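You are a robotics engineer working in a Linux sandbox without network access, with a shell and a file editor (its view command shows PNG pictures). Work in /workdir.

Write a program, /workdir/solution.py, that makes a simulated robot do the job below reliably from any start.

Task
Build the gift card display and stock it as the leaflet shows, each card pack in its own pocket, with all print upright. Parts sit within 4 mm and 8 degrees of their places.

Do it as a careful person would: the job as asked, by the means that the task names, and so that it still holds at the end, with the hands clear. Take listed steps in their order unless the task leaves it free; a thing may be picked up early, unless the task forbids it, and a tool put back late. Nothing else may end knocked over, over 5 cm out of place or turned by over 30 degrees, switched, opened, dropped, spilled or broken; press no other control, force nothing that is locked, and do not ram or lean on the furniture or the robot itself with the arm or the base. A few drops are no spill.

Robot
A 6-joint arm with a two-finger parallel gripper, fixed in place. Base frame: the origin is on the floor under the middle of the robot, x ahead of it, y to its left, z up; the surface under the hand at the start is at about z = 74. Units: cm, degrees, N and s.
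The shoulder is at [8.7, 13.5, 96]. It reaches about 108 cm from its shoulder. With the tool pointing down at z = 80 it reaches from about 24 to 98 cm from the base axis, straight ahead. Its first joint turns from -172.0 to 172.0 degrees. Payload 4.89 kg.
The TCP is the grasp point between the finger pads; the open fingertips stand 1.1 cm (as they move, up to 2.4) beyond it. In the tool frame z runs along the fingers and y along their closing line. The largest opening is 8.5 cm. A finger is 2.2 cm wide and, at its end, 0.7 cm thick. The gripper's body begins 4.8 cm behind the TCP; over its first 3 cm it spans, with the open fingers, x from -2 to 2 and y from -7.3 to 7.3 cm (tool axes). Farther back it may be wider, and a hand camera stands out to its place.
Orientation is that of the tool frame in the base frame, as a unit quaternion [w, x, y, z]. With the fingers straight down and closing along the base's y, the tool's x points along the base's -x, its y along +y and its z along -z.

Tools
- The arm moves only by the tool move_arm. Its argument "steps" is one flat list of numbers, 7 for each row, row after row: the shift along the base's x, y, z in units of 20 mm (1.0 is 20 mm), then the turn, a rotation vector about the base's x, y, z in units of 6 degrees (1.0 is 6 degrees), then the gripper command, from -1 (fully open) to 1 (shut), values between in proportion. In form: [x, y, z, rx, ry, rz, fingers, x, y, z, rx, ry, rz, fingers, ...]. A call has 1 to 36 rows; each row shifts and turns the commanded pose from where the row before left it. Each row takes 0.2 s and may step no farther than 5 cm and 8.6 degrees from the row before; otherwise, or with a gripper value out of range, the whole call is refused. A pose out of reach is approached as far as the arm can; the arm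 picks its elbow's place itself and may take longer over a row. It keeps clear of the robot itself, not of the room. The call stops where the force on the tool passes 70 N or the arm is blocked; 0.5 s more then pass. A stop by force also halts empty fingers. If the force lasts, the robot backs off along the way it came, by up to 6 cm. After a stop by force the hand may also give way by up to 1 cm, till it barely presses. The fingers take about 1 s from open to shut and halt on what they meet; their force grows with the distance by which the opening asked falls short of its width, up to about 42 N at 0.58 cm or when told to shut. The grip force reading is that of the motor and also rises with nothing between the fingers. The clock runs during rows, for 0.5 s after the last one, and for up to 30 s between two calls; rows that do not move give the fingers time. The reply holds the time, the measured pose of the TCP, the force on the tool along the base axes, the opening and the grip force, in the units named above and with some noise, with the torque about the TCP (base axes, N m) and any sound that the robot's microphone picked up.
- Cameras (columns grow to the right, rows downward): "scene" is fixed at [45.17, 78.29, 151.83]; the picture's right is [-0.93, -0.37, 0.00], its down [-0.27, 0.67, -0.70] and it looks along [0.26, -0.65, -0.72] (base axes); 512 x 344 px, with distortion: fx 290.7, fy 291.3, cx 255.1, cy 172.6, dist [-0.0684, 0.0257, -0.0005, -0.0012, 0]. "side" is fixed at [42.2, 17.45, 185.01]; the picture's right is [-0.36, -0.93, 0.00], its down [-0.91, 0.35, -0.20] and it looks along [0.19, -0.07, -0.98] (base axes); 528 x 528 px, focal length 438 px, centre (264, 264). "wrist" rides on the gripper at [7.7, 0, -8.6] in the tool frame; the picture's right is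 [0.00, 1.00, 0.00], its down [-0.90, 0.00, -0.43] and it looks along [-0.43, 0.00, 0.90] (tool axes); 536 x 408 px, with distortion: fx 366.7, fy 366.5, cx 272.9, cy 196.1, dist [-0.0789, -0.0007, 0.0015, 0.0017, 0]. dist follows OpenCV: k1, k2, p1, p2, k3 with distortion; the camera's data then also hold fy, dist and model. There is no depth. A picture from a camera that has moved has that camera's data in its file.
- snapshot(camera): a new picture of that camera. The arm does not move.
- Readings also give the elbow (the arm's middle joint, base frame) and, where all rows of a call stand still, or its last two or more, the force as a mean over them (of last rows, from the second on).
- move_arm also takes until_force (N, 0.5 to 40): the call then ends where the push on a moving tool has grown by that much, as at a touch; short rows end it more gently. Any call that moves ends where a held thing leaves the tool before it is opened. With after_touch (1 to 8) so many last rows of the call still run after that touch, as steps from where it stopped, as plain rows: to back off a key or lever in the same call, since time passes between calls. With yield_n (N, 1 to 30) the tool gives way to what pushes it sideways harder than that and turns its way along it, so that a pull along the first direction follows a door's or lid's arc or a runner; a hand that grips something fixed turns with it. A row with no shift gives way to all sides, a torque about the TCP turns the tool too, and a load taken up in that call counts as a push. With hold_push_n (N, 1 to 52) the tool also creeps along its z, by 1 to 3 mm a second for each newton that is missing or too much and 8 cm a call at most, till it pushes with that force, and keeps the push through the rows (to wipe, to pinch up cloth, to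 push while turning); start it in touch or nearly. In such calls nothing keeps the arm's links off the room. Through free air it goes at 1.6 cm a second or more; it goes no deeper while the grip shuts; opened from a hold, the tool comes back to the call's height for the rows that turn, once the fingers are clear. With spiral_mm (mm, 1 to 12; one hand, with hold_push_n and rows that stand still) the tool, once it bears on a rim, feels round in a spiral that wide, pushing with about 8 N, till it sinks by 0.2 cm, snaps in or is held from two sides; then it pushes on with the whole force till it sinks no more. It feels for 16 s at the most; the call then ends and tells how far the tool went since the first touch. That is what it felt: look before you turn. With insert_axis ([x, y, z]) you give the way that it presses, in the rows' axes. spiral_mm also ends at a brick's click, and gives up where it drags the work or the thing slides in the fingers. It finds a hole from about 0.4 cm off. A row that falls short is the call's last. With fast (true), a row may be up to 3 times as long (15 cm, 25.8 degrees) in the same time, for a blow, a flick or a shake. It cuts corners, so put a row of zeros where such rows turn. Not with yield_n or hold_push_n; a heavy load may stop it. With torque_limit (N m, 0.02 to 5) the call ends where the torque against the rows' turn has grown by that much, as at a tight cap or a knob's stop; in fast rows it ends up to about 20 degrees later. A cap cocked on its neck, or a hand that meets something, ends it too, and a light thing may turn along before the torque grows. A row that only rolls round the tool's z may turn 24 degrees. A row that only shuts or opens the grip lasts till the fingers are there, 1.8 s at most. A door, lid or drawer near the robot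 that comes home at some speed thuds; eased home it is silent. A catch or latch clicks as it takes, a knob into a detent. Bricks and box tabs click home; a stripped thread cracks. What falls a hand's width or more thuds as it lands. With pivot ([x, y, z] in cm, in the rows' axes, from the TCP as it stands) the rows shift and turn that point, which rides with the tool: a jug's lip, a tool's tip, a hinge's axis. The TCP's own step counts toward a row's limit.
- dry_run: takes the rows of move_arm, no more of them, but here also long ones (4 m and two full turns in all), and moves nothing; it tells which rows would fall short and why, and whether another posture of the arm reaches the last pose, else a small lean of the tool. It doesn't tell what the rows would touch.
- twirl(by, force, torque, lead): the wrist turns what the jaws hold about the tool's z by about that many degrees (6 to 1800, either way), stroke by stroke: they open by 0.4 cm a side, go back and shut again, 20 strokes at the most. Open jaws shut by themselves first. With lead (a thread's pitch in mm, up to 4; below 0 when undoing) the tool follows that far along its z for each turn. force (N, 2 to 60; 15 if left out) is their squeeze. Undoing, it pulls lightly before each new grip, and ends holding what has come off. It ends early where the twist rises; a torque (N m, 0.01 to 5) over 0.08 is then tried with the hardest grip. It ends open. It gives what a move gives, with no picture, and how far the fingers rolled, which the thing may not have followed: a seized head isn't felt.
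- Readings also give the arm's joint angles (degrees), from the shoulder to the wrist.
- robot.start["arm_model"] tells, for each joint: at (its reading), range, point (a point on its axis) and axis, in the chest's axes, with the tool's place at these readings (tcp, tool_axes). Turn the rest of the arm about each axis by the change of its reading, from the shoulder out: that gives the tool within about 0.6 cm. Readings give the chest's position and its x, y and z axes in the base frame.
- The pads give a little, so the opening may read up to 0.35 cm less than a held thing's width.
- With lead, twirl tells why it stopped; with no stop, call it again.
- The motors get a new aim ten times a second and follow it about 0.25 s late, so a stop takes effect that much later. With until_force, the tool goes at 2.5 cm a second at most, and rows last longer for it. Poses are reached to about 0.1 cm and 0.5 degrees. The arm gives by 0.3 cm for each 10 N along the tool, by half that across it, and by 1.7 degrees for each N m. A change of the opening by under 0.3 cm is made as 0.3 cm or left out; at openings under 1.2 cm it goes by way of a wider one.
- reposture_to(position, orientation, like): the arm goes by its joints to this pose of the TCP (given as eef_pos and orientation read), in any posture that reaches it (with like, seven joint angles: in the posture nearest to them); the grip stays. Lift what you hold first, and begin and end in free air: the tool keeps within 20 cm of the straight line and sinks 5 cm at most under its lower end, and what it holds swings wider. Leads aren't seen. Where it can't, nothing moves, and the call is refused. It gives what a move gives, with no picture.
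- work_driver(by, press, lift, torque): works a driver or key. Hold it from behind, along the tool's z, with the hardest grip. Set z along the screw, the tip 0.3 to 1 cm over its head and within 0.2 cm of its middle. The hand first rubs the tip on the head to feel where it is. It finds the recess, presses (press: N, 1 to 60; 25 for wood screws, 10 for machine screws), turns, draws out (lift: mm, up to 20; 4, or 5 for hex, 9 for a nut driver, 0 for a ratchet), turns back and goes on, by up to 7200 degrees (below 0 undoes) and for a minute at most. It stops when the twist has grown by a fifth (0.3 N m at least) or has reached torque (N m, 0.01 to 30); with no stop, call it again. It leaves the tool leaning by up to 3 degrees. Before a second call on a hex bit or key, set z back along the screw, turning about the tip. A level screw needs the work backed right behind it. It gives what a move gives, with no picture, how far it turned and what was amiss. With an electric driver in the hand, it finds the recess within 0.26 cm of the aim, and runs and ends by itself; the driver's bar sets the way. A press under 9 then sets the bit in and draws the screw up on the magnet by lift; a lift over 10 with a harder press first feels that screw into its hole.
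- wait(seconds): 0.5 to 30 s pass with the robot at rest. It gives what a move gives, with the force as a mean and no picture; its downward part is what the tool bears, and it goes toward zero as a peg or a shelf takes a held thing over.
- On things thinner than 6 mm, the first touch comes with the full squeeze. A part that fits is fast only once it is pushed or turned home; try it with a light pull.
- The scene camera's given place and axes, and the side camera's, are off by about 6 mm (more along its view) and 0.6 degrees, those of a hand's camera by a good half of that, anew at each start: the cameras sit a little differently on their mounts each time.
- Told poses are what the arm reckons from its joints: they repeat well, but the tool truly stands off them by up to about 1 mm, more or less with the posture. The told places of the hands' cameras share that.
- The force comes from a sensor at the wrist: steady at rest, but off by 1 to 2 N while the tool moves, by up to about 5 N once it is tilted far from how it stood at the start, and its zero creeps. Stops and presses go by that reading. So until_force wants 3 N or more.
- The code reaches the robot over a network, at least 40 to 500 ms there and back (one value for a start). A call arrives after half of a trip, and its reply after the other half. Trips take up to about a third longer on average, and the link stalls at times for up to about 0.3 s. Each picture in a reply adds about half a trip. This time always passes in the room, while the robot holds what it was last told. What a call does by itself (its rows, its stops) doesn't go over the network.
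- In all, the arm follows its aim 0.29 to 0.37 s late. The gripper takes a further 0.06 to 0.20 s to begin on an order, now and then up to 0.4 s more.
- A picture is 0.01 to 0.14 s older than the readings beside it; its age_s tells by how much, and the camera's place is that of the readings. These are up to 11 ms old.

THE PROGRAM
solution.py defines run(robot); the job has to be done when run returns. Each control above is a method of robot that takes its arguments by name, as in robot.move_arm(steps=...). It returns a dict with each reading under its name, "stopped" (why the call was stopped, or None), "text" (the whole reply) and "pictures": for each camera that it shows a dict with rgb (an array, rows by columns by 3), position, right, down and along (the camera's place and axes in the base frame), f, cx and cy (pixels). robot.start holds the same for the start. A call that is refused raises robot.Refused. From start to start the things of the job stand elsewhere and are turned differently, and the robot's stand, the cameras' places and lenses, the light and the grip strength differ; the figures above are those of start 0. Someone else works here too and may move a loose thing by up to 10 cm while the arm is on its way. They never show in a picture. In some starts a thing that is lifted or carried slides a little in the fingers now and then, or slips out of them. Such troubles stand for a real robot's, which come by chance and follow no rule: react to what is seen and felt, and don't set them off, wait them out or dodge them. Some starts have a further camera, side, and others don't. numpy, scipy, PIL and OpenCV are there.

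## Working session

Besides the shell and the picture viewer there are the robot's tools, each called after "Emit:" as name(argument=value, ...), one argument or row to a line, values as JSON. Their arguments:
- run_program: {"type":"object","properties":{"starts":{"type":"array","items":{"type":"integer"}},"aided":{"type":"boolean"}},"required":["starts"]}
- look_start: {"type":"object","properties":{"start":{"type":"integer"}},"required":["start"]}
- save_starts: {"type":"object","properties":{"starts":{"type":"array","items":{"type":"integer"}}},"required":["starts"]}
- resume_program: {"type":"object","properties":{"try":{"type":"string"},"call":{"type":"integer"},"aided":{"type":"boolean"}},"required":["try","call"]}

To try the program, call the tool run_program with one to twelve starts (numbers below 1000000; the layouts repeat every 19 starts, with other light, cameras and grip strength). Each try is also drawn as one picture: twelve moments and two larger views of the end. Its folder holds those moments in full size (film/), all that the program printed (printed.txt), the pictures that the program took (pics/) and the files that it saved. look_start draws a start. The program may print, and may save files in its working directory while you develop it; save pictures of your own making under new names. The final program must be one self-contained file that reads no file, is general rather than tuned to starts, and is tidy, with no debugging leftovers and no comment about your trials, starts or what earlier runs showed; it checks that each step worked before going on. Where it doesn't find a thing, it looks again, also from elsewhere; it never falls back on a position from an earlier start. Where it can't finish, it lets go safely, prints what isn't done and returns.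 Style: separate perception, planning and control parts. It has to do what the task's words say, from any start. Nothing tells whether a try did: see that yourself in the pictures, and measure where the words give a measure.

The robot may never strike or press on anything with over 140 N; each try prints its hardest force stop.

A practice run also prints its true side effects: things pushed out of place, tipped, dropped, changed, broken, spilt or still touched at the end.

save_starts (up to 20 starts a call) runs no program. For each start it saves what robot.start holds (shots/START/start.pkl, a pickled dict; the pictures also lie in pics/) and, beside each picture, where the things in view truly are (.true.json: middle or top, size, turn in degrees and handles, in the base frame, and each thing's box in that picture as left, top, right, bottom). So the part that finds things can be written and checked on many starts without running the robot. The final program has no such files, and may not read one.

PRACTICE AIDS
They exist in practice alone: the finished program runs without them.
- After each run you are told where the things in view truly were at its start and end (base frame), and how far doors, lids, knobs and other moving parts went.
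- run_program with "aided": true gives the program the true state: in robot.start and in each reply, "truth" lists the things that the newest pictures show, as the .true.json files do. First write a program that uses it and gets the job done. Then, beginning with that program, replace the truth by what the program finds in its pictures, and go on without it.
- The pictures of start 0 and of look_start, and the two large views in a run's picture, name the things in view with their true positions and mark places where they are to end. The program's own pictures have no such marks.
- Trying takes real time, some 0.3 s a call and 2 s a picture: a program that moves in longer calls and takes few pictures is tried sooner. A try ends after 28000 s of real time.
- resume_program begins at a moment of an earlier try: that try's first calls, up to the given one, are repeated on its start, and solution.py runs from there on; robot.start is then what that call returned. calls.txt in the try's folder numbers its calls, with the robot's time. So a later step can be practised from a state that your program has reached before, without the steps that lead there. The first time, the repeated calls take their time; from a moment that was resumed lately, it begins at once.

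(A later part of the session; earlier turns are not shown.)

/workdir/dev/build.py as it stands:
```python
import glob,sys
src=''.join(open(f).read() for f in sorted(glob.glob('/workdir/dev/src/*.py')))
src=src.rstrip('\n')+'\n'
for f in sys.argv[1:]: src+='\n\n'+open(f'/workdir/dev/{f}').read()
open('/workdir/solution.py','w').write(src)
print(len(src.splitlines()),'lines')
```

```bash
cd /workdir/dev && cat f_log.py && cat ev.sh && nproc && free -g && ls ../runs | tail -5 && du -sh ../runs
```

```text
import pickle,time,traceback,builtins
_L=[]; _T0=time.time(); _CALLS=[]; _LOGF=open('log.txt','w'); _EV=[]
np.set_printoptions(precision=2,suppress=True,linewidth=200)
_PK=open('rec.pkl','wb')
def _dump(x): pickle.dump(x,_PK); _PK.flush()
def _log(*a): builtins.print(*a,file=_LOGF,flush=True)
def print(*a):
    _log('PRINT',*a); _EV.append(' '.join(map(str,a)))
class _Rec:
    def __init__(s,r): s.r=r; s.start=r.start; s.Refused=r.Refused; s.n=0; s.truth=None; s.np=0
    def __getattr__(s,name):
        def call(**k):
            out=getattr(s.r,name)(**k); s.n+=1; _dump(('call',name,k,{a:b for a,b in out.items() if a!='pictures'}))
            if out.get('truth'): s.truth=out['truth']
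            if name=='snapshot': s.np+=1; _log(f'  #{s.n} snap {s.np-1}')
            else: _log(f"  #{s.n} {name} {len(k.get('steps',[]))//7}r {k.get('until_force','')} t={out['time']} p={out['eef_pos']} F={out['ft_force']} T={out['ft_torque']} w={out['width']} g={out['gripper_force']}",out['stopped'] or '',*[l for l in out['text'].split('\n') if 'sound' in l or 'heard' in l])
            return out
        return call
def _wrap(cls,name,after):
    f=getattr(cls,name)
    def g(self,*a,**k):
        t=time.process_time()
        try: r=f(self,*a,**k)
        except Trouble as e: _log(f'{name} TROUBLE {e}'); raise
        m=after(self,r,*a,**k)
        if m: _log(f'{name}: {m} ({time.process_time()-t:.1f}s)')
        return r
    setattr(cls,name,g)
_fe=fit_edges; _FITS=[]; _LAST=[]
def fit_edges(pictures,things,anchor,spread,others=()):
    f=_fe(pictures,things,anchor,spread,others); _LAST.append(f); return f
def _best():
    f=max(_LAST,key=lambda f:f.merit,default=None); n=len(_LAST); _LAST.clear()
    return f'sup {f.support:.2f} weak {f.weakest:.2f} of {f.expected:.0f} n{n}' if f else ''
def _clear(cls,name):
    f=getattr(cls,name)
    def g(self,*a,**k):
        _LAST.clear(); self._was={t:t.pose for t in self.known()}; return f(self,*a,**k)
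    setattr(cls,name,g)
def _note(s,kind,t):
    _dump(('fit',_REC.n,kind,t.name,None if t.pose is None else t.pose.copy(),[(o.name,o.pose.copy()) for o in s.known(t)],s.camera.error,s.camera.mount,s._was.get(t)))
    if t.pose is None: return 'NONE'
    return offset(s._was[t],t.pose) if t in s._was else f'at {t.middle} up {t.pose[2,:3]}'
for _n in('refit','hold_in','register','find','find_at'): _clear(Scene,_n)
_wrap(Scene,'refit',lambda s,r,t,*a:f'{t.name} {r} {_note(s,"refit",t)} {_best()}')
_wrap(Scene,'hold_in',lambda s,r,p,t,*a,**k:f'{t.name} {r} {_note(s,"hold",t)} {_best()}')
_wrap(Scene,'register',lambda s,r,*a,**k:f'{r} {_note(s,"register",s.base)} {_best()}')
_wrap(Scene,'find',lambda s,r,t,*a:f'{t.name} {_note(s,"find",t)} {_best()}')
_wrap(Scene,'face_print',lambda s,r,t,*a,**k:f'{t.name} up {t.pose[2,:3]}' if _REC.n>30 and t.pose is not None and t.shape in PRINTED and t.pose[2,2]<0.9 else None)
_wrap(Scene,'find_at',lambda s,r,t,p,place:f'== {t.name} {_note(s,"at",t) is None or ""} {None if t.pose is None else offset(place,t.pose)} {_best()}')
_wrap(Planner,'plan',lambda s,r,*a:(f'{r.part.name} -> {r.seat.name} tilt {angle_between(r.pick.grasp.tool(r.part.pose)[:3,2],-UP):.0f} tips {offset(POINTING_DOWN,r.pick.grasp.tips)} roll {r.pick.roll} open {r.pick.opening:.1f} back {r.pick.back} lift {r.pick.lift:.1f}' if r else 'NONE'))
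_wrap(Router,'route',lambda s,r,*a:'NONE' if r is None else None)
_wrap(Job,'plan_drop',lambda s,r,*a:f'hover {r.hover:.1f} rel {r.release:.1f} open {r.opening:.1f} back {r.back}')
_wrap(Job,'take',lambda s,r,*a:f'hold {offset(POINTING_DOWN,s.hand.hold)}')
_wrap(Job,'put',lambda s,r,*a:'ok')
_wrap(Job,'measure',lambda s,r,seat,**k:f'part-seat {offset(seat.pose,s.hand.part.pose if s.hand.part.pose[:3,0]@seat.pose[:3,0]>0 else s.hand.part.pose@HALF_TURN)}')
_run=run
def run(robot):
    global _REC
    _REC=_Rec(robot); _dump(('start',{a:b for a,b in robot.start.items() if a!='pictures'}))
    try: _run(_REC)
    except Exception: _log(traceback.format_exc()); _EV.append(traceback.format_exc()[-300:])
    finally:
        builtins.print(len(_EV)-1,'troubles;',_EV[-1][:300])
#!/bin/bash
# ev.sh run [first last] : the events of a run
grep -E "^PRINT|^plan:|^find:|^face_print|^route|^  #" /workdir/runs/$1/log.txt | awk '/^  #/{n=$1;next}{print n,$0}' | awk '!/find:/ || substr($1,2)>30' | sed -E 's/ \([0-9.]+s\)//; s/; the commanded pose is now the measured one//; s/Looking again, as //; s/ +/ /g; s/\[ /[/g; s/ open .*//; s/ pack//g; s/ of [0-9]+ n/ n/; s/(\.[0-9])[0-9]( |\])/\1\2/g' | cut -c1-130 | sed -n "${2:-1},${3:-999}p"
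2
               total        used        free      shared  buff/cache   available
Mem:               3           0           3           0           0           3
Swap:              0           0           0
020_start115
020_start116
020_start117
020_start118
020_start119
4.3G	../runs
```

```bash
cd /workdir/dev && export OMP_NUM_THREADS=1 && timeout 500 python evhold.py src 2>&1 | tail -15; df -h /workdir | tail -1
```

```text
016_start65 header 342-(-0.1,0.4,-2) 1
016_start73 d pack 376-(0.1,-0.3,-3) 378-(0.2,-0.3,-3) 2
019_start109 ['357F 0.1', '359- 3.5', '365- 3.5', '369P 4.2', '373P 6.0', '377P 5.9', '381P 5.9', '383A 5.7', '387- 14.0', '390- 3.5', '395P 3.3']
019_start109 ['416F 0.0', '418- -0.0', '422- -0.1', '425- -0.1']
020_start112 e pack 278-(-0.2,0.0,2) 1
020_start112 k pack 477-(0.2,-0.1,2) 480-(0.1,-0.1,-2) 483-(0.2,-0.2,-2) 3
020_start112 n pack 505-(0.1,-0.0,2) 1
020_start116 header 368F(1.1,0.2,-2) 370-(0.7,-0.5,-4) 376-(1.1,0.2,1) 379-(0.8,-0.0,-1) 4
020_start116 strip 402-(-0.2,0.1,3) 1
side 174 rms [0.055 0.123 0.315]
shelf 76 rms [0.077 0.182 0.156]
pack 206 rms [0.09  0.123 0.724]
header 134 rms [0.179 0.094 0.524]
strip 142 rms [0.054 0.118 0.395]
time 0.19094121538068812 unseen 0
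/dev/vda        252G  6.4G   75G   8% /
```

```bash
cd /workdir/dev && cat src/50_finder.py src/60_kinematics.py
```

```text
# ======================================================================================
# Perception: finding things by their colour
# ======================================================================================

HUES = {'red': (2, 9), 'coral': (13, 8), 'orange': (21, 9), 'yellow': (38, 11), 'green': (133, 30),
        'blue': (224, 20), 'purple': (271, 22), 'pink': (334, 16)}
TABLE_AREA = ((16.0, 122.0), (-76.0, 70.0))


def balanced(picture):
    """Hue, saturation and value of the picture, with the grey table as the unit of colour."""
    if 'grey' not in picture.cache:
        pixels = picture.project(grid(np.arange(30, 100, 1.0), np.arange(-60, 55, 1.0), [TABLE_HEIGHT]))
        colours = sampled(picture.rgb, pixels[picture.shows(pixels)])
        greys = colours[colours.min(1) > 0.72 * colours.max(1)]
        if len(greys) < 50:
            greys = picture.rgb[picture.free() > 0]
        dull = greys[greys.sum(1) <= np.percentile(greys.sum(1), 85)]
        picture.cache['grey'] = np.maximum(np.median(dull, axis=0), 1).astype(np.float32)
    return cv2.cvtColor(picture.rgb / picture.cache['grey'], cv2.COLOR_RGB2HSV)


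def likeness(picture, colour):
    """How much each pixel looks like the colour, from 0 to 1."""
    if colour not in picture.cache:
        hue, saturation, value = np.moveaxis(balanced(picture), 2, 0)
        if colour == 'white':
            image = np.clip((value - 1.15) / 0.4, 0, 1) * np.clip((0.3 - saturation) / 0.1, 0, 1)
            size = 2 * int(1.3 * picture.focal[0] / max(picture.pose[2, 3] - TABLE_HEIGHT, 12)) + 1
            image = cv2.morphologyEx(image, cv2.MORPH_CLOSE, cv2.getStructuringElement(cv2.MORPH_ELLIPSE, (size, size)))
        else:
            middle, width = HUES[colour]
            image = np.exp(-(wrapped(hue - middle) / width) ** 4) * np.clip((saturation - 0.15) / 0.15, 0, 1)
            image = cv2.morphologyEx(image * (value > 0.2), cv2.MORPH_CLOSE, np.ones((5, 5)))
        picture.cache[colour] = (255 * image).astype(np.uint8)
    return picture.cache[colour] * np.float32(1 / 255)


def narrowed(picture, colour):
    """The picture with only those edges that lie in or next to about this colour."""
    narrow = copy(picture)
    if colour in HUES:
        hue, saturation, _ = np.moveaxis(balanced(picture), 2, 0)
        akin = (np.abs(wrapped(hue - HUES[colour][0])) < 45) & (saturation > 0.2)
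        narrow.slopes = np.array(picture.slopes) * cv2.dilate(akin.astype(np.uint8), np.ones((5, 5)))[..., None]
    return narrow


def blind_depths(picture, colour, known):
    """For each pixel, the depth behind which the known things leave nothing to learn of the colour."""
    small = (picture.height // 4, picture.width // 4)
    points = picture.rays(grid(np.arange(small[0]), np.arange(small[1]))[:, ::-1] * 4 + 1.5)
    depths = np.full(len(points), 1e3, np.float32)
    for thing in known:
        met = entries(picture.pose[:3, 3], points, thing)
        alike = thing.colour == colour or thing.shape is LEAFLET
        depths = np.minimum(depths, np.where(alike & np.isfinite(met), 0, met + 1).astype(np.float32))
    depths = cv2.erode(depths.reshape(small), np.ones((3, 3)))
    return cv2.resize(depths, (picture.width, picture.height), interpolation=cv2.INTER_NEAREST) * picture.free()


@dataclass
class Pattern:
    """A pose of rest over the table's origin, and the probes that tell it.

    A probe is a colour, a height, spots in x and y, and a weight: below 0 where the colour must be absent.
    """
    rest: np.ndarray
    probes: list
    symmetric: bool


@lru_cache(maxsize=None)
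def resting_pattern(shape, colour, tilt=(0, 0, 0), raised=0.0):
    rest = shifted(shape.rest(tilt), raised * UP)
    size = np.abs(rest[:3, :3]) @ shape.size
    tall, reach = size[2], size[:2] / 2 + 1.6
    spots = grid(*(np.arange(-extent // 0.25, extent // 0.25 + 1) * 0.25 for extent in reach))
    heights = np.linspace(raised + tall - 0.2, max(raised + 0.3, 2.3 * bool(raised)), 1 if tall < 3.5 else 4)
    random, probes = np.random.default_rng(0), []
    for height in np.roll(heights, len(heights) // 2):
        gaps = shape.gaps(carried(inverse(rest), np.column_stack([spots, np.full(len(spots), height)])))
        for chosen, weight in ((gaps < 0.16, 1.0), ((gaps > 0.7) & (gaps < 1.5), -0.6)):
            probes.append((colour, height, random.permutation(spots[chosen])[:90], weight / len(heights)))
    return Pattern(rest, probes, shape is not SIDE)


def leaflet_pattern():
    """The leaflet's blue drawings, the white paper between them and the bare table at its foot."""
    rows = [('white', 5.0, [(-19, -15), (-4, 4), (16, 19)], 0.3), ('blue', 5.0, [(-19, -15), (-4, 4), (16, 19)], -0.2),
            ('blue', 7.3, [(6, 14)], 0.2), ('blue', 1.6, [(6, 14)], 0.2), ('blue', 21.4, [(-18, -12.5)], 0.15),
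            ('white', 11.0, [(11, 19)], 0.15), ('white', 5.0, [(-24, -22), (22, 24)], -0.2)]
    probes = [('white', 0.0, grid(np.arange(-20, 20.0), [-2.5, -1.5]), -0.2)]
    for colour, rise, stretches, weight in reversed(rows):
        points = carried(LEAFLET_REST, grid(np.concatenate([np.arange(*part, 0.5) for part in stretches]), [0], [rise]))
        probes.insert(0, (colour, points[0, 2], points[:, :2], weight))
    return Pattern(LEAFLET_REST, probes, False)


class Scan:
    """How likely a colour is at each spot over the table, by what all the pictures show there."""

    CELL, MARGIN = 0.5, 70

    def __init__(self, pictures, known, area=TABLE_AREA):
        self.pictures, self.known = pictures, known
        self.xs, self.ys = (np.arange(low, high, self.CELL) for low, high in area)
        self.blind, self.layers = {}, {}

    def layer(self, colour, height):
        if colour not in self.blind:
            self.blind[colour] = [blind_depths(picture, colour, self.known) for picture in self.pictures]
        if (colour, height) not in self.layers:
            points = np.stack(np.broadcast_arrays(self.xs[:, None], self.ys, TABLE_HEIGHT + height), -1)
            total, count = np.full(points.shape[:2], 0.05), 0.25
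            for picture, blind in zip(self.pictures, self.blind[colour]):
                pixels = picture.project(points)
                seen = sampled(blind, pixels) > np.maximum((points - picture.pose[:3, 3]) @ picture.pose[:3, 2], 1)
                total, count = total + seen * sampled(likeness(picture, colour), pixels), count + seen
            self.layers[colour, height] = np.pad((total / count).astype(np.float32), self.MARGIN)
        return self.layers[colour, height]

    def guesses(self, pattern, count=4):
        """The best (score, pose) pairs for the pattern, placed anywhere and turned in any way."""
        margin, first = self.MARGIN, self.layer(*pattern.probes[0][:2])
        likely = cv2.dilate(first, np.ones((11, 11) if pattern.rest is LEAFLET_REST else (5, 5))) > 0.4
        cells = np.flatnonzero(np.pad(likely[margin:-margin, margin:-margin], margin))
        cells = cells[::1 + len(cells) // 6000]
        yaws, stride = np.arange(-180, 180, 5), first.shape[1]
        scores = np.zeros((len(yaws), len(cells)), np.float32)
        for colour, height, spots, weight in pattern.probes:
            layer = self.layer(colour, height).ravel()
            for row, yaw in enumerate(yaws):
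                steps = np.rint(spots @ frame(turn=yaw * UP)[:2, :2].T / self.CELL).astype(int) @ (stride, 1)
                scores[row] += weight * layer[cells[:, None] + steps].mean(1)
        places = np.column_stack([self.xs[cells // stride - margin], self.ys[cells % stride - margin]])
        found = []
        while len(found) < count and scores.size and scores.max() > 0.12:
            row, cell = np.unravel_index(scores.argmax(), scores.shape)
            pose = frame((*places[cell], TABLE_HEIGHT), yaws[row] * UP) @ pattern.rest
            found.append((float(scores[row, cell]), pose))
            turned = np.abs(wrapped(yaws - yaws[row]))
            alike = (np.minimum(turned, 180 - turned) if pattern.symmetric else turned) < 12
            scores[np.ix_(alike, np.linalg.norm(places - places[cell], axis=1) < 2.0)] = 0
        return found


# ======================================================================================
# Planning: reach, clearance and routes
# ======================================================================================

class Kinematics:
    """The arm's joints for a tool pose, in the elbow-up posture that it starts in."""

    CLEAR_OF_ITSELF = np.array([(-90, 165), (-90, 107), (11, 156), (-60, 250), (16, 146), (-172, 172)])

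    def __init__(self, start):
        model = start['arm_model']
        joints = [i for i, axis in enumerate(model['axis']) if np.linalg.norm(axis) > 0.5]
        points = np.array(model['point'], float)[joints] + start['chest position']
        across = np.array(model['axis'][joints[1]], float)
        tcp, along = np.array(model['tcp']) + start['chest position'], np.array(model['tool_axes'][2])
        self.hand = (tcp - points[4]) @ along
        wrist = tcp - self.hand * along
        self.origin = np.array([points[0, 0], points[0, 1], points[1, 2]])
        self.aside = (wrist - self.origin) @ across
        self.upper, self.fore, self.link = (np.linalg.norm(np.cross(end - start, across)) for start, end in
                                            ((points[1], points[2]), (points[2], points[3]), (points[3], wrist)))
        ranges = np.array(model['range'], float)[joints]
        self.limits = np.clip(self.CLEAR_OF_ITSELF, ranges[:, :1] + 3, ranges[:, 1:] - 3)

    def posture(self, tool):
        """Joint angles and spheres that fill the links, or None where the pose is out of reach."""
        along = tool[:3, 2]
        wrist = tool[:3, 3] - self.hand * along - self.origin
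        radius = np.hypot(wrist[0], wrist[1])
        if radius < self.aside + 8:
            return None
        heading = np.arctan2(wrist[1], wrist[0]) - np.arcsin(self.aside / radius)
        ahead = np.array([np.cos(heading), np.sin(heading), 0])
        across = np.array([-ahead[1], ahead[0], 0])
        forward, rise = along @ ahead, along[2]
        link = unit(forward * UP - rise * ahead)
        fore_end = wrist - self.link * link - self.aside * across
        cosine = (fore_end @ fore_end - self.upper ** 2 - self.fore ** 2) / (2 * self.upper * self.fore)
        if abs(cosine) > 1 or abs(along @ across) > 0.96:
            return None
        bend = np.arccos(cosine)
        lean = np.arctan2(fore_end @ ahead, fore_end[2]) - np.arctan2(self.fore * np.sin(bend),
                                                                      self.upper + self.fore * cosine)
        angles = np.degrees([heading, lean, bend, lean + bend + np.pi / 2 - np.arctan2(link @ ahead, link[2]),
                             np.arccos(along @ across), np.arctan2(tool[:3, 1] @ link, -tool[:3, 0] @ link)])
        if (angles < self.limits[:, 0]).any() or (angles > self.limits[:, 1]).any():
            return None
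        elbow = self.upper * (np.sin(lean) * ahead + np.cos(lean) * UP)
        side = self.aside * across
        centres = np.vstack([np.linspace(elbow / 2, elbow, 5) + side, np.linspace(elbow, fore_end, 9),
                             np.linspace(fore_end + side / 2, fore_end + side, 2), [wrist - 5 * link, wrist]])
        return angles, np.hstack([centres + self.origin, np.full((len(centres), 1), 6.2)])

    def reaches(self, *tools, spare=0.0):
        """Whether the arm gets to all these poses with so many degrees to spare in each joint."""
        postures = map(self.posture, tools)
        return all(posture and np.abs(self.limits.T - posture[0]).min() >= spare for posture in postures)

    def attitude(self, tool):
        """The tool's tilt from straight down, and its spin counted as the wrist would wind it."""
        axis = np.cross(-UP, tool[:3, 2])
        tilt = unit(axis) * angle_between(-UP, tool[:3, 2])
        level = frame(turn=-tilt) @ tool @ POINTING_DOWN
        spin = np.degrees(np.arctan2(level[1, 0], level[0, 0]))
        posture = self.posture(tool)
        unwound = posture[0][0] - posture[0][5] if posture else np.degrees(np.arctan2(tool[1, 3], tool[0, 3]))
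        return np.append(tilt, unwound + wrapped(spin - unwound))

    def between(self, start, end, shares):
        """Poses along the straight way from one pose to another."""
        first, last = self.attitude(start), self.attitude(end)
        poses = []
        for share in shares:
            attitude = first + share * (last - first)
            place = start[:3, 3] + share * (end[:3, 3] - start[:3, 3])
            poses.append(frame(place, attitude[:3]) @ frame(turn=attitude[3] * UP) @ POINTING_DOWN)
        return poses

    def span(self, start, end, shift, turn):
        """How many steps of this shift and turn lie between two poses."""
        change = self.attitude(end) - self.attitude(start)
        return max(np.linalg.norm(end[:3, 3] - start[:3, 3]) / shift,
                   (np.linalg.norm(change[:3]) + abs(change[3])) / turn)


def placed(pose, spheres):
    return np.hstack([carried(pose, spheres[:, :3]), spheres[:, 3:]])


def skin_spheres(shape, pose):
    return np.hstack([carried(pose, shape.skin), np.zeros((len(shape.skin), 1))])


def clearance(spheres, things, enough=6.0):
    """The least distance from the spheres to the things, capped at what is enough."""
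    least = enough
    for thing in things:
        shape = thing.shape
        local = carried(inverse(thing.pose), spheres[:, :3])
        rough = np.linalg.norm(np.maximum(np.abs(local - shape.middle) - shape.size / 2, 0), axis=1)
        near = rough - spheres[:, 3] < least
        if near.any():
            least = min(least, (shape.gaps(local[near]) - spheres[near, 3]).min())
    return least


def lowest(spheres):
    return (spheres[:, 2] - spheres[:, 3]).min()


class Router:
    """Finds ways for the hand, and what it holds, that keep clear of the known things."""

    HEADROOM, MARGIN = 7.0, 3.0

    def __init__(self, kinematics):
        self.kinematics = kinematics

    def room(self, tools, body, things, headroom=0.0):
        """The least clearance of arm and body over these poses; far below zero if out of reach."""
        postures = [self.kinematics.posture(tool) for tool in tools]
        if any(posture is None for posture in postures):
            return -99.0
        if len(tools) > 1 and np.abs(np.diff([angles for angles, _ in postures], axis=0)).max() > 60:
            return -99.0
        spheres = np.vstack([placed(tool, body) for tool in tools] + [links for _, links in postures])
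        return min(clearance(spheres, things), lowest(spheres) - TABLE_HEIGHT - headroom)

    def room_along(self, start, end, body, things, headroom=0.0):
        count = int(self.kinematics.span(start, end, 1.5, 7.0)) + 2
        return self.room(self.kinematics.between(start, end, np.linspace(0, 1, count)), body, things, headroom)

    def raised(self, tool, body, level, pull=0.0, lean=0.0):
        """The pose that has the body's lowest point at the level, leaning and drawn toward the robot."""
        inward = unit((self.kinematics.origin - tool[:3, 3]) * (1, 1, 0))
        high = frame(tool[:3, 3], lean * np.cross(UP, inward)) @ shifted(tool, -tool[:3, 3])
        high = shifted(high, UP * max(0.0, level - lowest(placed(high, body))))
        drawn = (shifted(high, distance * inward) for distance in np.arange(pull, pull + 30, 1.5))
        return next(filter(self.kinematics.reaches, drawn), None)

    def way_up(self, tool, body, things, level, pull, need):
        """A pose at the level that the tool can go straight to with the room that it needs, or None."""
        highs = (self.raised(tool, body, level, pull + more, lean) for more in (0, 8) for lean in (0, 18, 36))
        return next((high for high in highs
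                     if high is not None and self.room_along(tool, high, body, things) > need), None)

    def route(self, start, goal, body, things):
        """Waypoints up from the start, across and down to the goal, or None."""
        if not self.kinematics.reaches(goal):
            return None
        needs = [min(1.0, self.room([tool], body, things) - 0.1) for tool in (start, goal)]
        if self.kinematics.span(start, goal, 6, 25) < 1 and self.room_along(start, goal, body, things) > min(needs):
            return [goal]
        best = 1.2, None
        for pull, rise in itertools.product((0, 12), (0.1, 3, 6, 9, 12, 15, 19, 24)):
            level = TABLE_HEIGHT + self.HEADROOM + rise
            first = self.way_up(start, body, things, level, pull, needs[0])
            last = None if first is None else self.way_up(goal, body, things, level, pull, needs[1])
            room = 0 if last is None else self.room_along(first, last, body, things, self.HEADROOM - 4)
            if room > best[0]:
                best = room, [first, last, goal]
            if room > self.MARGIN:
                break
        return best[1]


def viewpoint(target, distance, heading, slant):
    """The tool pose whose camera sees the target along the heading, at a slant from straight down."""
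    tool = frame(turn=heading * UP) @ frame(turn=(0, 25.5 - slant, 0)) @ POINTING_DOWN
    camera = tool @ CAMERA_MOUNT
    return shifted(tool, np.asarray(target) - distance * camera[:3, 2] - camera[:3, 3])
```

```bash
cd /workdir/dev && python build.py f_log.py && grep -c truth ../solution.py
```

```text
2078 lines
2
```

Emit:
run_program(
  starts=[120,121,122,123,124,125,126,127,128,129],
  aided=true,
)

```text
start 120: the program ran to its end; ended at 1226 s after 378 calls; force stops 0; side effects: none; picture: runs/021_start120/film.png
truly, at the start (base frame, cm): stepped side middle [75.0, -34.3, 81.9], turned -98.0 degrees; stepped side middle [79.9, -34.9, 81.9], turned -98.0 degrees; card shelf middle [57.7, 26.0, 75.6], turned 93.0 degrees; card shelf middle [66.1, 17.7, 75.6], turned -89.0 degrees; card shelf middle [71.7, 20.6, 75.6], turned -90.0 degrees; green card pack middle [89.8, -48.3, 76.7], turned -141.0 degrees; red card pack middle [72.3, -53.9, 76.7], turned -169.0 degrees; purple card pack middle [46.9, -0.7, 76.7], turned -137.0 degrees; pink card pack middle [38.8, -18.5, 76.7], turned 17.0 degrees; orange card pack middle [63.1, -37.7, 76.7], turned -15.0 degrees; blue card pack middle [52.5, -38.1, 76.7], turned -166.0 degrees; orange strip middle [79.1, 19.3, 76.8], turned -78.0 degrees; header sign middle [83.3, 20.2, 79.8], turned -78.0 degrees; display base middle [67.5, -8.0, 75.3], turned -90.0 degrees; side rack middle [77.4, -34.6, 75.0], turned -98.0 degrees
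truly, at the end (base frame, cm): stepped side middle [68.3, 2.1, 82.1], turned 0.0 degrees; stepped side middle [68.3, -18.1, 82.1], turned 0.0 degrees; card shelf middle [62.8, -8.1, 78.8], turned 90.0 degrees; card shelf middle [68.7, 18.0, 75.3], turned -93.0 degrees; card shelf middle [72.2, 20.6, 75.6], turned -92.0 degrees; green card pack middle [62.9, -3.3, 81.1], turned -90.0 degrees; red card pack middle [62.9, -12.9, 81.1], turned 90.0 degrees; purple card pack middle [46.9, -0.7, 76.7], turned -137.0 degrees; pink card pack middle [38.8, -18.5, 76.7], turned 17.0 degrees; orange card pack middle [63.1, -37.7, 76.7], turned -15.0 degrees; blue card pack middle [52.5, -38.1, 76.7], turned -166.0 degrees; orange strip middle [59.1, -8.0, 77.0], turned -90.0 degrees; header sign middle [75.1, -7.9, 91.5], turned -90.0 degrees; display base middle [67.5, -8.0, 75.3], turned -90.0 degrees; side rack middle [77.4, -34.6, 75.0], turned -98.0 degrees; leaflet middle [93.9, -15.0, 87.3], turned -90.0 degrees
14 troubles; Stopped, as all attempts are used up. Not done: shelf 2, shelf 3, orange pack, blue pack, purple pack, pink pack.

start 121: the program ran to its end; ended at 676 s after 360 calls; force stops 0; side effects: none; picture: runs/021_start121/film.png
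truly, at the start (base frame, cm): stepped side middle [69.5, -30.6, 81.9], turned -110.0 degrees; stepped side middle [74.2, -32.3, 81.9], turned -110.0 degrees; card shelf middle [43.5, 9.5, 75.6], turned -60.0 degrees; card shelf middle [55.7, 23.7, 75.6], turned -88.0 degrees; card shelf middle [67.9, 27.1, 75.6], turned -95.0 degrees; green card pack middle [85.8, -35.1, 76.7], turned -112.0 degrees; red card pack middle [78.0, -12.4, 76.7], turned 87.0 degrees; purple card pack middle [53.2, -39.2, 76.7], turned -146.0 degrees; pink card pack middle [68.7, -46.1, 76.7], turned 22.0 degrees; orange card pack middle [76.0, 0.5, 76.7], turned 84.0 degrees; blue card pack middle [57.0, -28.4, 76.7], turned 33.0 degrees; orange strip middle [74.6, 18.4, 76.8], turned -91.0 degrees; header sign middle [78.9, 18.4, 79.8], turned -91.0 degrees; display base middle [62.5, -3.0, 75.3], turned -90.0 degrees; sign rack middle [76.9, 18.4, 75.0], turned -91.0 degrees
truly, at the end (base frame, cm): stepped side middle [63.3, 7.1, 82.1], turned 0.0 degrees; stepped side middle [63.3, -13.1, 82.1], turned 0.0 degrees; card shelf middle [57.8, -3.0, 78.8], turned -90.0 degrees; card shelf middle [62.6, -3.1, 82.0], turned -90.0 degrees; card shelf middle [67.4, -3.1, 85.2], turned 90.0 degrees; green card pack middle [57.8, 1.8, 81.1], turned 91.0 degrees; red card pack middle [57.8, -7.9, 81.1], turned -90.0 degrees; purple card pack middle [62.6, 1.8, 84.3], turned 90.0 degrees; pink card pack middle [62.6, -7.9, 84.3], turned -90.0 degrees; orange card pack middle [67.4, 1.7, 87.5], turned -90.0 degrees; blue card pack middle [67.4, -7.8, 87.5], turned -90.0 degrees; orange strip middle [54.1, -3.0, 77.0], turned -90.0 degrees; header sign middle [70.0, -3.1, 91.5], turned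 -90.0 degrees; display base middle [62.5, -3.0, 75.3], turned -90.0 degrees; sign rack middle [77.0, 18.4, 75.0], turned -91.0 degrees; side rack middle [71.9, -31.5, 75.0], turned -110.0 degrees
0 troubles; The display is built and stocked.

start 122: the program ran to its end; ended at 648 s after 358 calls; force stops 0; side effects: none; picture: runs/021_start122/film.png
truly, at the start (base frame, cm): stepped side middle [67.0, -38.8, 81.9], turned -97.0 degrees; stepped side middle [72.0, -39.4, 81.9], turned -97.0 degrees; card shelf middle [38.0, 9.1, 75.6], turned 73.0 degrees; card shelf middle [53.2, 23.5, 75.6], turned -89.0 degrees; card shelf middle [58.6, 24.2, 75.6], turned 87.0 degrees; green card pack middle [60.6, -45.9, 76.7], turned -70.0 degrees; red card pack middle [87.7, -33.9, 76.7], turned -7.0 degrees; purple card pack middle [56.6, -27.3, 76.7], turned 4.0 degrees; pink card pack middle [58.4, -34.0, 76.7], turned 23.0 degrees; orange card pack middle [44.0, -43.4, 76.7], turned -29.0 degrees; blue card pack middle [35.2, -19.9, 76.7], turned 63.0 degrees; orange strip middle [71.2, 24.4, 76.8], turned -94.0 degrees; header sign middle [75.5, 24.0, 79.8], turned -94.0 degrees; side rack middle [69.5, -39.1, 75.0], turned -97.0 degrees; display base middle [57.5, -8.0, 75.3], turned -90.0 degrees
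truly, at the end (base frame, cm): stepped side middle [58.3, 2.1, 82.1], turned 0.0 degrees; stepped side middle [58.3, -18.1, 82.1], turned 0.0 degrees; card shelf middle [52.8, -8.1, 78.8], turned -90.0 degrees; card shelf middle [57.6, -8.1, 82.0], turned -90.0 degrees; card shelf middle [62.4, -7.9, 85.2], turned 90.0 degrees; green card pack middle [52.8, -3.4, 81.1], turned 90.0 degrees; red card pack middle [52.8, -13.0, 81.1], turned 90.0 degrees; purple card pack middle [57.7, -3.3, 84.3], turned 90.0 degrees; pink card pack middle [57.6, -13.0, 84.3], turned -90.0 degrees; orange card pack middle [62.4, -3.1, 87.5], turned -90.0 degrees; blue card pack middle [62.4, -12.8, 87.5], turned 90.0 degrees; orange strip middle [49.1, -8.0, 77.0], turned -90.0 degrees; header sign middle [65.1, -8.0, 91.5], turned -90.0 degrees; display base middle [57.5, -8.0, 75.3], turned -90.0 degrees
0 troubles; The display is built and stocked.

start 123: the program ran to its end; ended at 728 s after 397 calls; force stops 0; side effects: none; picture: runs/021_start123/film.png
truly, at the start (base frame, cm): stepped side middle [86.3, -27.2, 81.9], turned -126.0 degrees; stepped side middle [90.4, -30.2, 81.9], turned -126.0 degrees; card shelf middle [61.4, 34.7, 75.6], turned -119.0 degrees; card shelf middle [74.1, 31.3, 75.6], turned -94.0 degrees; card shelf middle [53.1, 12.5, 75.6], turned 171.0 degrees; green card pack middle [86.9, -47.2, 76.7], turned -142.0 degrees; red card pack middle [56.9, -32.4, 76.7], turned -173.0 degrees; purple card pack middle [92.1, -13.0, 76.7], turned -113.0 degrees; pink card pack middle [59.9, -23.8, 76.7], turned 146.0 degrees; orange card pack middle [95.4, 0.1, 76.7], turned -77.0 degrees; blue card pack middle [69.3,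 -34.6, 76.7], turned 172.0 degrees; orange strip middle [82.5, 24.5, 76.8], turned -97.0 degrees; header sign middle [86.8, 23.9, 79.8], turned -97.0 degrees; display base middle [77.5, -3.0, 75.3], turned -90.0 degrees; sign rack middle [84.8, 24.2, 75.0], turned -97.0 degrees
truly, at the end (base frame, cm): stepped side middle [78.3, 7.1, 82.1], turned 0.0 degrees; stepped side middle [78.3, -13.1, 82.1], turned 0.0 degrees; card shelf middle [77.6, -2.9, 82.0], turned -90.0 degrees; card shelf middle [82.4, -3.0, 85.2], turned -90.0 degrees; card shelf middle [72.8, -3.1, 78.8], turned 90.0 degrees; green card pack middle [72.9, 1.8, 81.1], turned 90.0 degrees; red card pack middle [72.8, -7.9, 81.1], turned 90.0 degrees; purple card pack middle [77.6, 1.8, 84.3], turned 90.0 degrees; pink card pack middle [77.6, -7.8, 84.3], turned 90.0 degrees; orange card pack middle [82.4, 1.8, 87.5], turned 90.0 degrees; blue card pack middle [82.4, -7.9, 87.5], turned -90.0 degrees; orange strip middle [69.1, -3.0, 77.0], turned -90.0 degrees; header sign middle [85.1, -3.1, 91.5], turned -90.0 degrees; display base middle [77.5, -3.0, 75.3], turned -90.0 degrees; sign rack middle [84.8, 24.2, 75.0], turned -97.0 degrees; side rack middle [88.3, -28.7, 75.0], turned -126.0 degrees
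1 troubles; The display is built and stocked.

start 124: the program ran to its end; ended at 671 s after 364 calls; force stops 0; side effects: none; picture: runs/021_start124/film.png
truly, at the start (base frame, cm): stepped side middle [76.4, -32.1, 81.9], turned -94.0 degrees; stepped side middle [81.4, -32.5, 81.9], turned -94.0 degrees; card shelf middle [49.2, 15.2, 75.6], turned -110.0 degrees; card shelf middle [63.1, 25.7, 75.6], turned -104.0 degrees; card shelf middle [72.3, 25.0, 75.6], turned -85.0 degrees; green card pack middle [76.5, -20.3, 76.7], turned 166.0 degrees; red card pack middle [66.0, -21.4, 76.7], turned -154.0 degrees; purple card pack middle [54.4, -39.7, 76.7], turned -53.0 degrees; pink card pack middle [65.3, -32.4, 76.7], turned 92.0 degrees; orange card pack middle [79.5, -47.0, 76.7], turned 123.0 degrees; blue card pack middle [54.1, -23.4, 76.7], turned 110.0 degrees; orange strip middle [79.2, 28.8, 76.8], turned -96.0 degrees; header sign middle [83.5, 28.4, 79.8], turned -96.0 degrees; display base middle [67.5, -3.0, 75.3], turned -90.0 degrees
truly, at the end (base frame, cm): stepped side middle [68.3, 7.1, 82.1], turned 0.0 degrees; stepped side middle [68.3, -13.1, 82.1], turned 0.0 degrees; card shelf middle [62.8, -3.0, 78.8], turned -90.0 degrees; card shelf middle [67.6, -3.0, 82.0], turned -90.0 degrees; card shelf middle [72.4, -3.1, 85.2], turned -90.0 degrees; green card pack middle [62.8, 1.8, 81.1], turned -90.0 degrees; red card pack middle [62.9, -7.8, 81.1], turned -90.0 degrees; purple card pack middle [67.6, 1.8, 84.3], turned 91.0 degrees; pink card pack middle [67.6, -7.9, 84.3], turned -90.0 degrees; orange card pack middle [72.4, 1.8, 87.5], turned 90.0 degrees; blue card pack middle [72.4, -8.0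, 87.5], turned -90.0 degrees; orange strip middle [59.1, -3.0, 77.0], turned -90.0 degrees; header sign middle [74.9, -3.0, 91.5], turned -90.0 degrees; display base middle [67.5, -3.0, 75.3], turned -90.0 degrees
0 troubles; The display is built and stocked.

start 125: the program ran to its end; ended at 857 s after 425 calls; force stops 0; side effects: none; picture: runs/021_start125/film.png
truly, at the start (base frame, cm): stepped side middle [75.7, -30.2, 81.9], turned -115.0 degrees; stepped side middle [80.3, -32.4, 81.9], turned -115.0 degrees; card shelf middle [47.2, 3.8, 75.6], turned 100.0 degrees; card shelf middle [59.2, 26.5, 75.6], turned -102.0 degrees; card shelf middle [68.3, 30.1, 75.6], turned -83.0 degrees; green card pack middle [68.5, -33.7, 76.7], turned 97.0 degrees; red card pack middle [59.1, -38.0, 76.7], turned -166.0 degrees; purple card pack middle [54.1, -21.0, 76.7], turned 0.0 degrees; pink card pack middle [41.7, -31.0, 76.7], turned 52.0 degrees; orange card pack middle [93.9, -32.6, 76.7], turned 35.0 degrees; blue card pack middle [68.8, -19.5, 76.7], turned 12.0 degrees; orange strip middle [79.0, 26.9, 76.8], turned -76.0 degrees; header sign middle [83.2, 27.9, 79.8], turned -76.0 degrees
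truly, at the end (base frame, cm): stepped side middle [68.3, 7.1, 82.1], turned 0.0 degrees; stepped side middle [68.3, -13.1, 82.1], turned 0.0 degrees; card shelf middle [62.8, -3.1, 78.8], turned 90.0 degrees; card shelf middle [72.4, -3.1, 85.2], turned 90.0 degrees; card shelf middle [67.6, -2.9, 82.0], turned 90.0 degrees; green card pack middle [62.9, 1.8, 81.1], turned 90.0 degrees; red card pack middle [62.7, -7.9, 81.1], turned 90.0 degrees; purple card pack middle [67.5, 1.9, 84.3], turned -90.0 degrees; pink card pack middle [67.6, -7.8, 84.3], turned 90.0 degrees; orange card pack middle [72.4, 1.8, 87.5], turned -90.0 degrees; blue card pack middle [72.4, -8.0, 87.5], turned 90.0 degrees; orange strip middle [59.1, -3.0, 77.0], turned -90.0 degrees; header sign middle [75.1, -3.0, 91.5], turned -90.0 degrees; display base middle [67.5, -3.0, 75.3], turned -90.0 degrees
2 troubles; The display is built and stocked.

start 126: the program ran to its end; ended at 709 s after 375 calls; force stops 0; side effects: none; picture: runs/021_start126/film.png
truly, at the start (base frame, cm): stepped side middle [89.7, -25.4, 81.9], turned -94.0 degrees; stepped side middle [94.6, -25.8, 81.9], turned -94.0 degrees; card shelf middle [55.8, 19.3, 75.6], turned -70.0 degrees; card shelf middle [72.6, 28.7, 75.6], turned -84.0 degrees; card shelf middle [81.6, 30.9, 75.6], turned -88.0 degrees; green card pack middle [73.3, -29.3, 76.7], turned -40.0 degrees; red card pack middle [55.3, -35.1, 76.7], turned -72.0 degrees; purple card pack middle [93.9, -8.1, 76.7], turned 64.0 degrees; pink card pack middle [65.8, -30.2, 76.7], turned -97.0 degrees; orange card pack middle [76.1, -22.4, 76.7], turned -177.0 degrees; blue card pack middle [56.6, -16.9, 76.7],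 turned 19.0 degrees; orange strip middle [89.7, 33.5, 76.8], turned -89.0 degrees; header sign middle [94.0, 33.6, 79.8], turned -89.0 degrees; display base middle [77.5, 2.0, 75.3], turned -90.0 degrees
truly, at the end (base frame, cm): stepped side middle [78.3, 12.1, 82.1], turned 0.0 degrees; stepped side middle [78.3, -8.1, 82.1], turned 0.0 degrees; card shelf middle [72.8, 2.1, 78.8], turned 90.0 degrees; card shelf middle [77.6, 1.9, 82.0], turned -90.0 degrees; card shelf middle [82.4, 2.0, 85.2], turned -90.0 degrees; green card pack middle [72.7, 6.9, 81.1], turned -90.0 degrees; red card pack middle [72.7, -2.8, 81.1], turned -90.0 degrees; purple card pack middle [77.6, 6.9, 84.3], turned -90.0 degrees; pink card pack middle [77.6, -2.9, 84.3], turned 90.0 degrees; orange card pack middle [82.4, 6.9, 87.5], turned 90.0 degrees; blue card pack middle [82.3, -2.8, 87.5], turned -90.0 degrees; orange strip middle [69.1, 1.9, 77.0], turned -90.0 degrees; header sign middle [85.1, 1.9, 91.5], turned -90.0 degrees; display base middle [77.5, 2.0, 75.3], turned -90.0 degrees
0 troubles; The display is built and stocked.

start 127: the program ran to its end; ended at 706 s after 350 calls; force stops 0; side effects: none; picture: runs/021_start127/film.png
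truly, at the start (base frame, cm): stepped side middle [86.4, -21.1, 81.9], turned -94.0 degrees; stepped side middle [91.3, -21.5, 81.9], turned -94.0 degrees; card shelf middle [54.3, 31.4, 75.6], turned -156.0 degrees; card shelf middle [69.5, 45.5, 75.6], turned -85.0 degrees; card shelf middle [77.2, 36.1, 75.6], turned -84.0 degrees; green card pack middle [77.4, -18.0, 76.7], turned -106.0 degrees; red card pack middle [49.5, 0.5, 76.7], turned -95.0 degrees; purple card pack middle [59.7, 1.5, 76.7], turned 98.0 degrees; pink card pack middle [77.8, -10.4, 76.7], turned 179.0 degrees; orange card pack middle [93.2, -36.6, 76.7], turned -141.0 degrees; blue card pack middle [70.1, -25.7, 76.7], turned -15.0 degrees; orange strip middle [88.2, 35.9, 76.8], turned -101.0 degrees; header sign middle [92.4, 35.1, 79.8], turned -101.0 degrees; side rack middle [88.9, -21.3, 75.0], turned -94.0 degrees
truly, at the end (base frame, cm): stepped side middle [78.3, 17.1, 82.1], turned 0.0 degrees; stepped side middle [78.3, -3.1, 82.1], turned 0.0 degrees; card shelf middle [72.7, 7.0, 78.8], turned 90.0 degrees; card shelf middle [77.6, 7.1, 82.0], turned 90.0 degrees; card shelf middle [82.4, 6.9, 85.2], turned -90.0 degrees; green card pack middle [72.8, 11.9, 81.1], turned 90.0 degrees; red card pack middle [72.7, 2.2, 81.1], turned 90.0 degrees; purple card pack middle [77.6, 12.0, 84.3], turned 90.0 degrees; pink card pack middle [77.5, 2.3, 84.3], turned 90.0 degrees; orange card pack middle [82.4, 11.6, 87.5], turned 90.0 degrees; blue card pack middle [82.4, 2.1, 87.5], turned -90.0 degrees; orange strip middle [69.1, 7.0, 77.0], turned -90.0 degrees; header sign middle [85.0, 6.9, 91.5], turned -90.0 degrees; display base middle [77.5, 7.0, 75.3], turned -90.0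 degrees
0 troubles; The display is built and stocked.

start 128: the program ran to its end; ended at 670 s after 366 calls; force stops 0; side effects: none; picture: runs/021_start128/film.png
truly, at the start (base frame, cm): stepped side middle [80.0, -36.2, 81.9], turned -64.0 degrees; stepped side middle [84.5, -33.9, 81.9], turned -64.0 degrees; card shelf middle [44.8, 11.4, 75.6], turned -123.0 degrees; card shelf middle [64.6, 28.9, 75.6], turned -69.0 degrees; card shelf middle [87.8, 1.8, 75.6], turned 91.0 degrees; green card pack middle [41.8, -28.6, 76.7], turned 46.0 degrees; red card pack middle [56.8, -22.5, 76.7], turned -111.0 degrees; purple card pack middle [42.3, -11.2, 76.7], turned -60.0 degrees; pink card pack middle [70.5, -47.0, 76.7], turned -84.0 degrees; orange card pack middle [70.2, -23.8, 76.7], turned 98.0 degrees; blue card pack middle [59.0, -45.4, 76.7], turned 87.0 degrees; orange strip middle [82.7, 28.6, 76.8], turned -89.0 degrees; header sign middle [87.0, 28.7, 79.8], turned -89.0 degrees; display base middle [67.5, -3.0, 75.3], turned -90.0 degrees
truly, at the end (base frame, cm): stepped side middle [68.3, 7.1, 82.1], turned 0.0 degrees; stepped side middle [68.3, -13.1, 82.1], turned 0.0 degrees; card shelf middle [62.8, -3.0, 78.8], turned 90.0 degrees; card shelf middle [67.6, -2.9, 82.0], turned 90.0 degrees; card shelf middle [72.4, -3.0, 85.2], turned -90.0 degrees; green card pack middle [62.8, 1.8, 81.1], turned 90.0 degrees; red card pack middle [62.7, -8.0, 81.1], turned -90.0 degrees; purple card pack middle [67.6, 1.9, 84.3], turned 90.0 degrees; pink card pack middle [67.5, -7.8, 84.3], turned 90.0 degrees; orange card pack middle [72.4, 1.8, 87.5], turned -90.0 degrees; blue card pack middle [72.4, -7.8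, 87.5], turned 90.0 degrees; orange strip middle [59.1, -3.0, 77.0], turned -90.0 degrees; header sign middle [75.1, -3.0, 91.5], turned -90.0 degrees; display base middle [67.5, -3.0, 75.3], turned -90.0 degrees
0 troubles; The display is built and stocked.

start 129: the program ran to its end; ended at 676 s after 365 calls; force stops 0; side effects: none; picture: runs/021_start129/film.png
truly, at the start (base frame, cm): stepped side middle [75.5, -21.9, 81.9], turned -63.0 degrees; stepped side middle [80.0, -19.6, 81.9], turned -63.0 degrees; card shelf middle [48.9, 20.9, 75.6], turned -138.0 degrees; card shelf middle [68.2, 29.1, 75.6], turned -105.0 degrees; card shelf middle [76.4, 32.2, 75.6], turned -85.0 degrees; green card pack middle [53.7, -6.4, 76.7], turned -112.0 degrees; red card pack middle [61.4, -17.3, 76.7], turned -63.0 degrees; purple card pack middle [64.2, -45.5, 76.7], turned 105.0 degrees; pink card pack middle [88.1, 2.5, 76.7], turned 107.0 degrees; orange card pack middle [49.0, -16.2, 76.7], turned 16.0 degrees; blue card pack middle [55.7, -25.4, 76.7], turned 165.0 degrees; orange strip middle [83.7, 34.8, 76.8], turned -92.0 degrees; header sign middle [88.1, 34.7, 79.8], turned -92.0 degrees; display base middle [72.5, 2.0, 75.3], turned -90.0 degrees; side rack middle [77.7, -20.8, 75.0], turned -63.0 degrees
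truly, at the end (base frame, cm): stepped side middle [73.3, 12.1, 82.1], turned 0.0 degrees; stepped side middle [73.3, -8.1, 82.1], turned 0.0 degrees; card shelf middle [67.8, 2.1, 78.8], turned -90.0 degrees; card shelf middle [72.6, 2.0, 82.0], turned -90.0 degrees; card shelf middle [77.4, 2.0, 85.2], turned 90.0 degrees; green card pack middle [67.9, 6.8, 81.1], turned -90.0 degrees; red card pack middle [67.9, -2.8, 81.1], turned 89.0 degrees; purple card pack middle [72.6, 6.7, 84.3], turned -90.0 degrees; pink card pack middle [72.6, -2.8, 84.3], turned -90.0 degrees; orange card pack middle [77.4, 6.8, 87.5], turned 90.0 degrees; blue card pack middle [77.4, -2.9, 87.5], turned -90.0 degrees; orange strip middle [64.1, 2.0, 77.0], turned -90.0 degrees; header sign middle [79.9, 1.9, 91.5], turned -90.0 degrees; display base middle [72.5, 2.0, 75.3], turned -90.0 degrees; side rack middle [77.8, -20.8, 75.0], turned -63.0 degrees
1 troubles; The display is built and stocked.
```

```bash
cd /workdir/dev && ./ev.sh 021_start120 1 70
```

```text
#26 plan: side -> left side tilt 0 tips [-1.6 0. -7.9 0. 0. 0. ] roll 0
#48 plan: side -> right side tilt 0 tips [-1.6 0. -7.9 0. 0. 0. ] roll 0
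#70 plan: shelf -> shelf 1 tilt 0 tips [-0. 0. -1.2 0. 0. 0. ] roll 0
#95 plan: shelf -> shelf 2 tilt 0 tips [-0. 0. -1.2 -0. -0. -180. ] roll 0
#105 PRINT the arm stopped on its way: stopped in row 6: the held thing left the tool.
#116 plan: NONE
#116 PRINT no grasp is found for the shelf 2.
#126 plan: NONE
#126 PRINT no grasp is found for the shelf 2.
#136 plan: NONE
#136 PRINT no grasp is found for the shelf 2.
#146 plan: NONE
#146 PRINT no grasp is found for the shelf 3.
#156 plan: NONE
#156 PRINT no grasp is found for the shelf 3.
#166 plan: NONE
#166 PRINT no grasp is found for the shelf 3.
#176 plan: green -> green tilt 45 tips [-0. 0. -3.8 -68.8 0. -166.3 ] roll 0
#186 PRINT the arm stopped on its way: stopped in row 5: the held thing left the tool.
#197 plan: green -> green tilt 30 tips [-0. 0. -3.8 0. -30. 0. ] roll 0
#226 plan: red -> red tilt 0 tips [-0. 0. -3.8 0. 0. 0. ] roll 0
#247 plan: header -> header tilt 2 tips [5.2 0. -7.6 0. 0. 0. ] roll 0
#273 plan: strip -> strip tilt 1 tips [2. 0. -3.7 0. 0. 0. ] roll 0
#310 plan: NONE
#310 PRINT no grasp is found for the shelf 2.
#320 plan: NONE
#320 PRINT no grasp is found for the shelf 2.
#330 plan: NONE
#330 PRINT no grasp is found for the shelf 2.
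#340 plan: NONE
#340 PRINT no grasp is found for the shelf 3.
#350 plan: NONE
#350 PRINT no grasp is found for the shelf 3.
#360 plan: NONE
#360 PRINT no grasp is found for the shelf 3.
#378 PRINT Stopped, as all attempts are used up. Not done: shelf 2, shelf 3, orange, blue, purple, pink.
```

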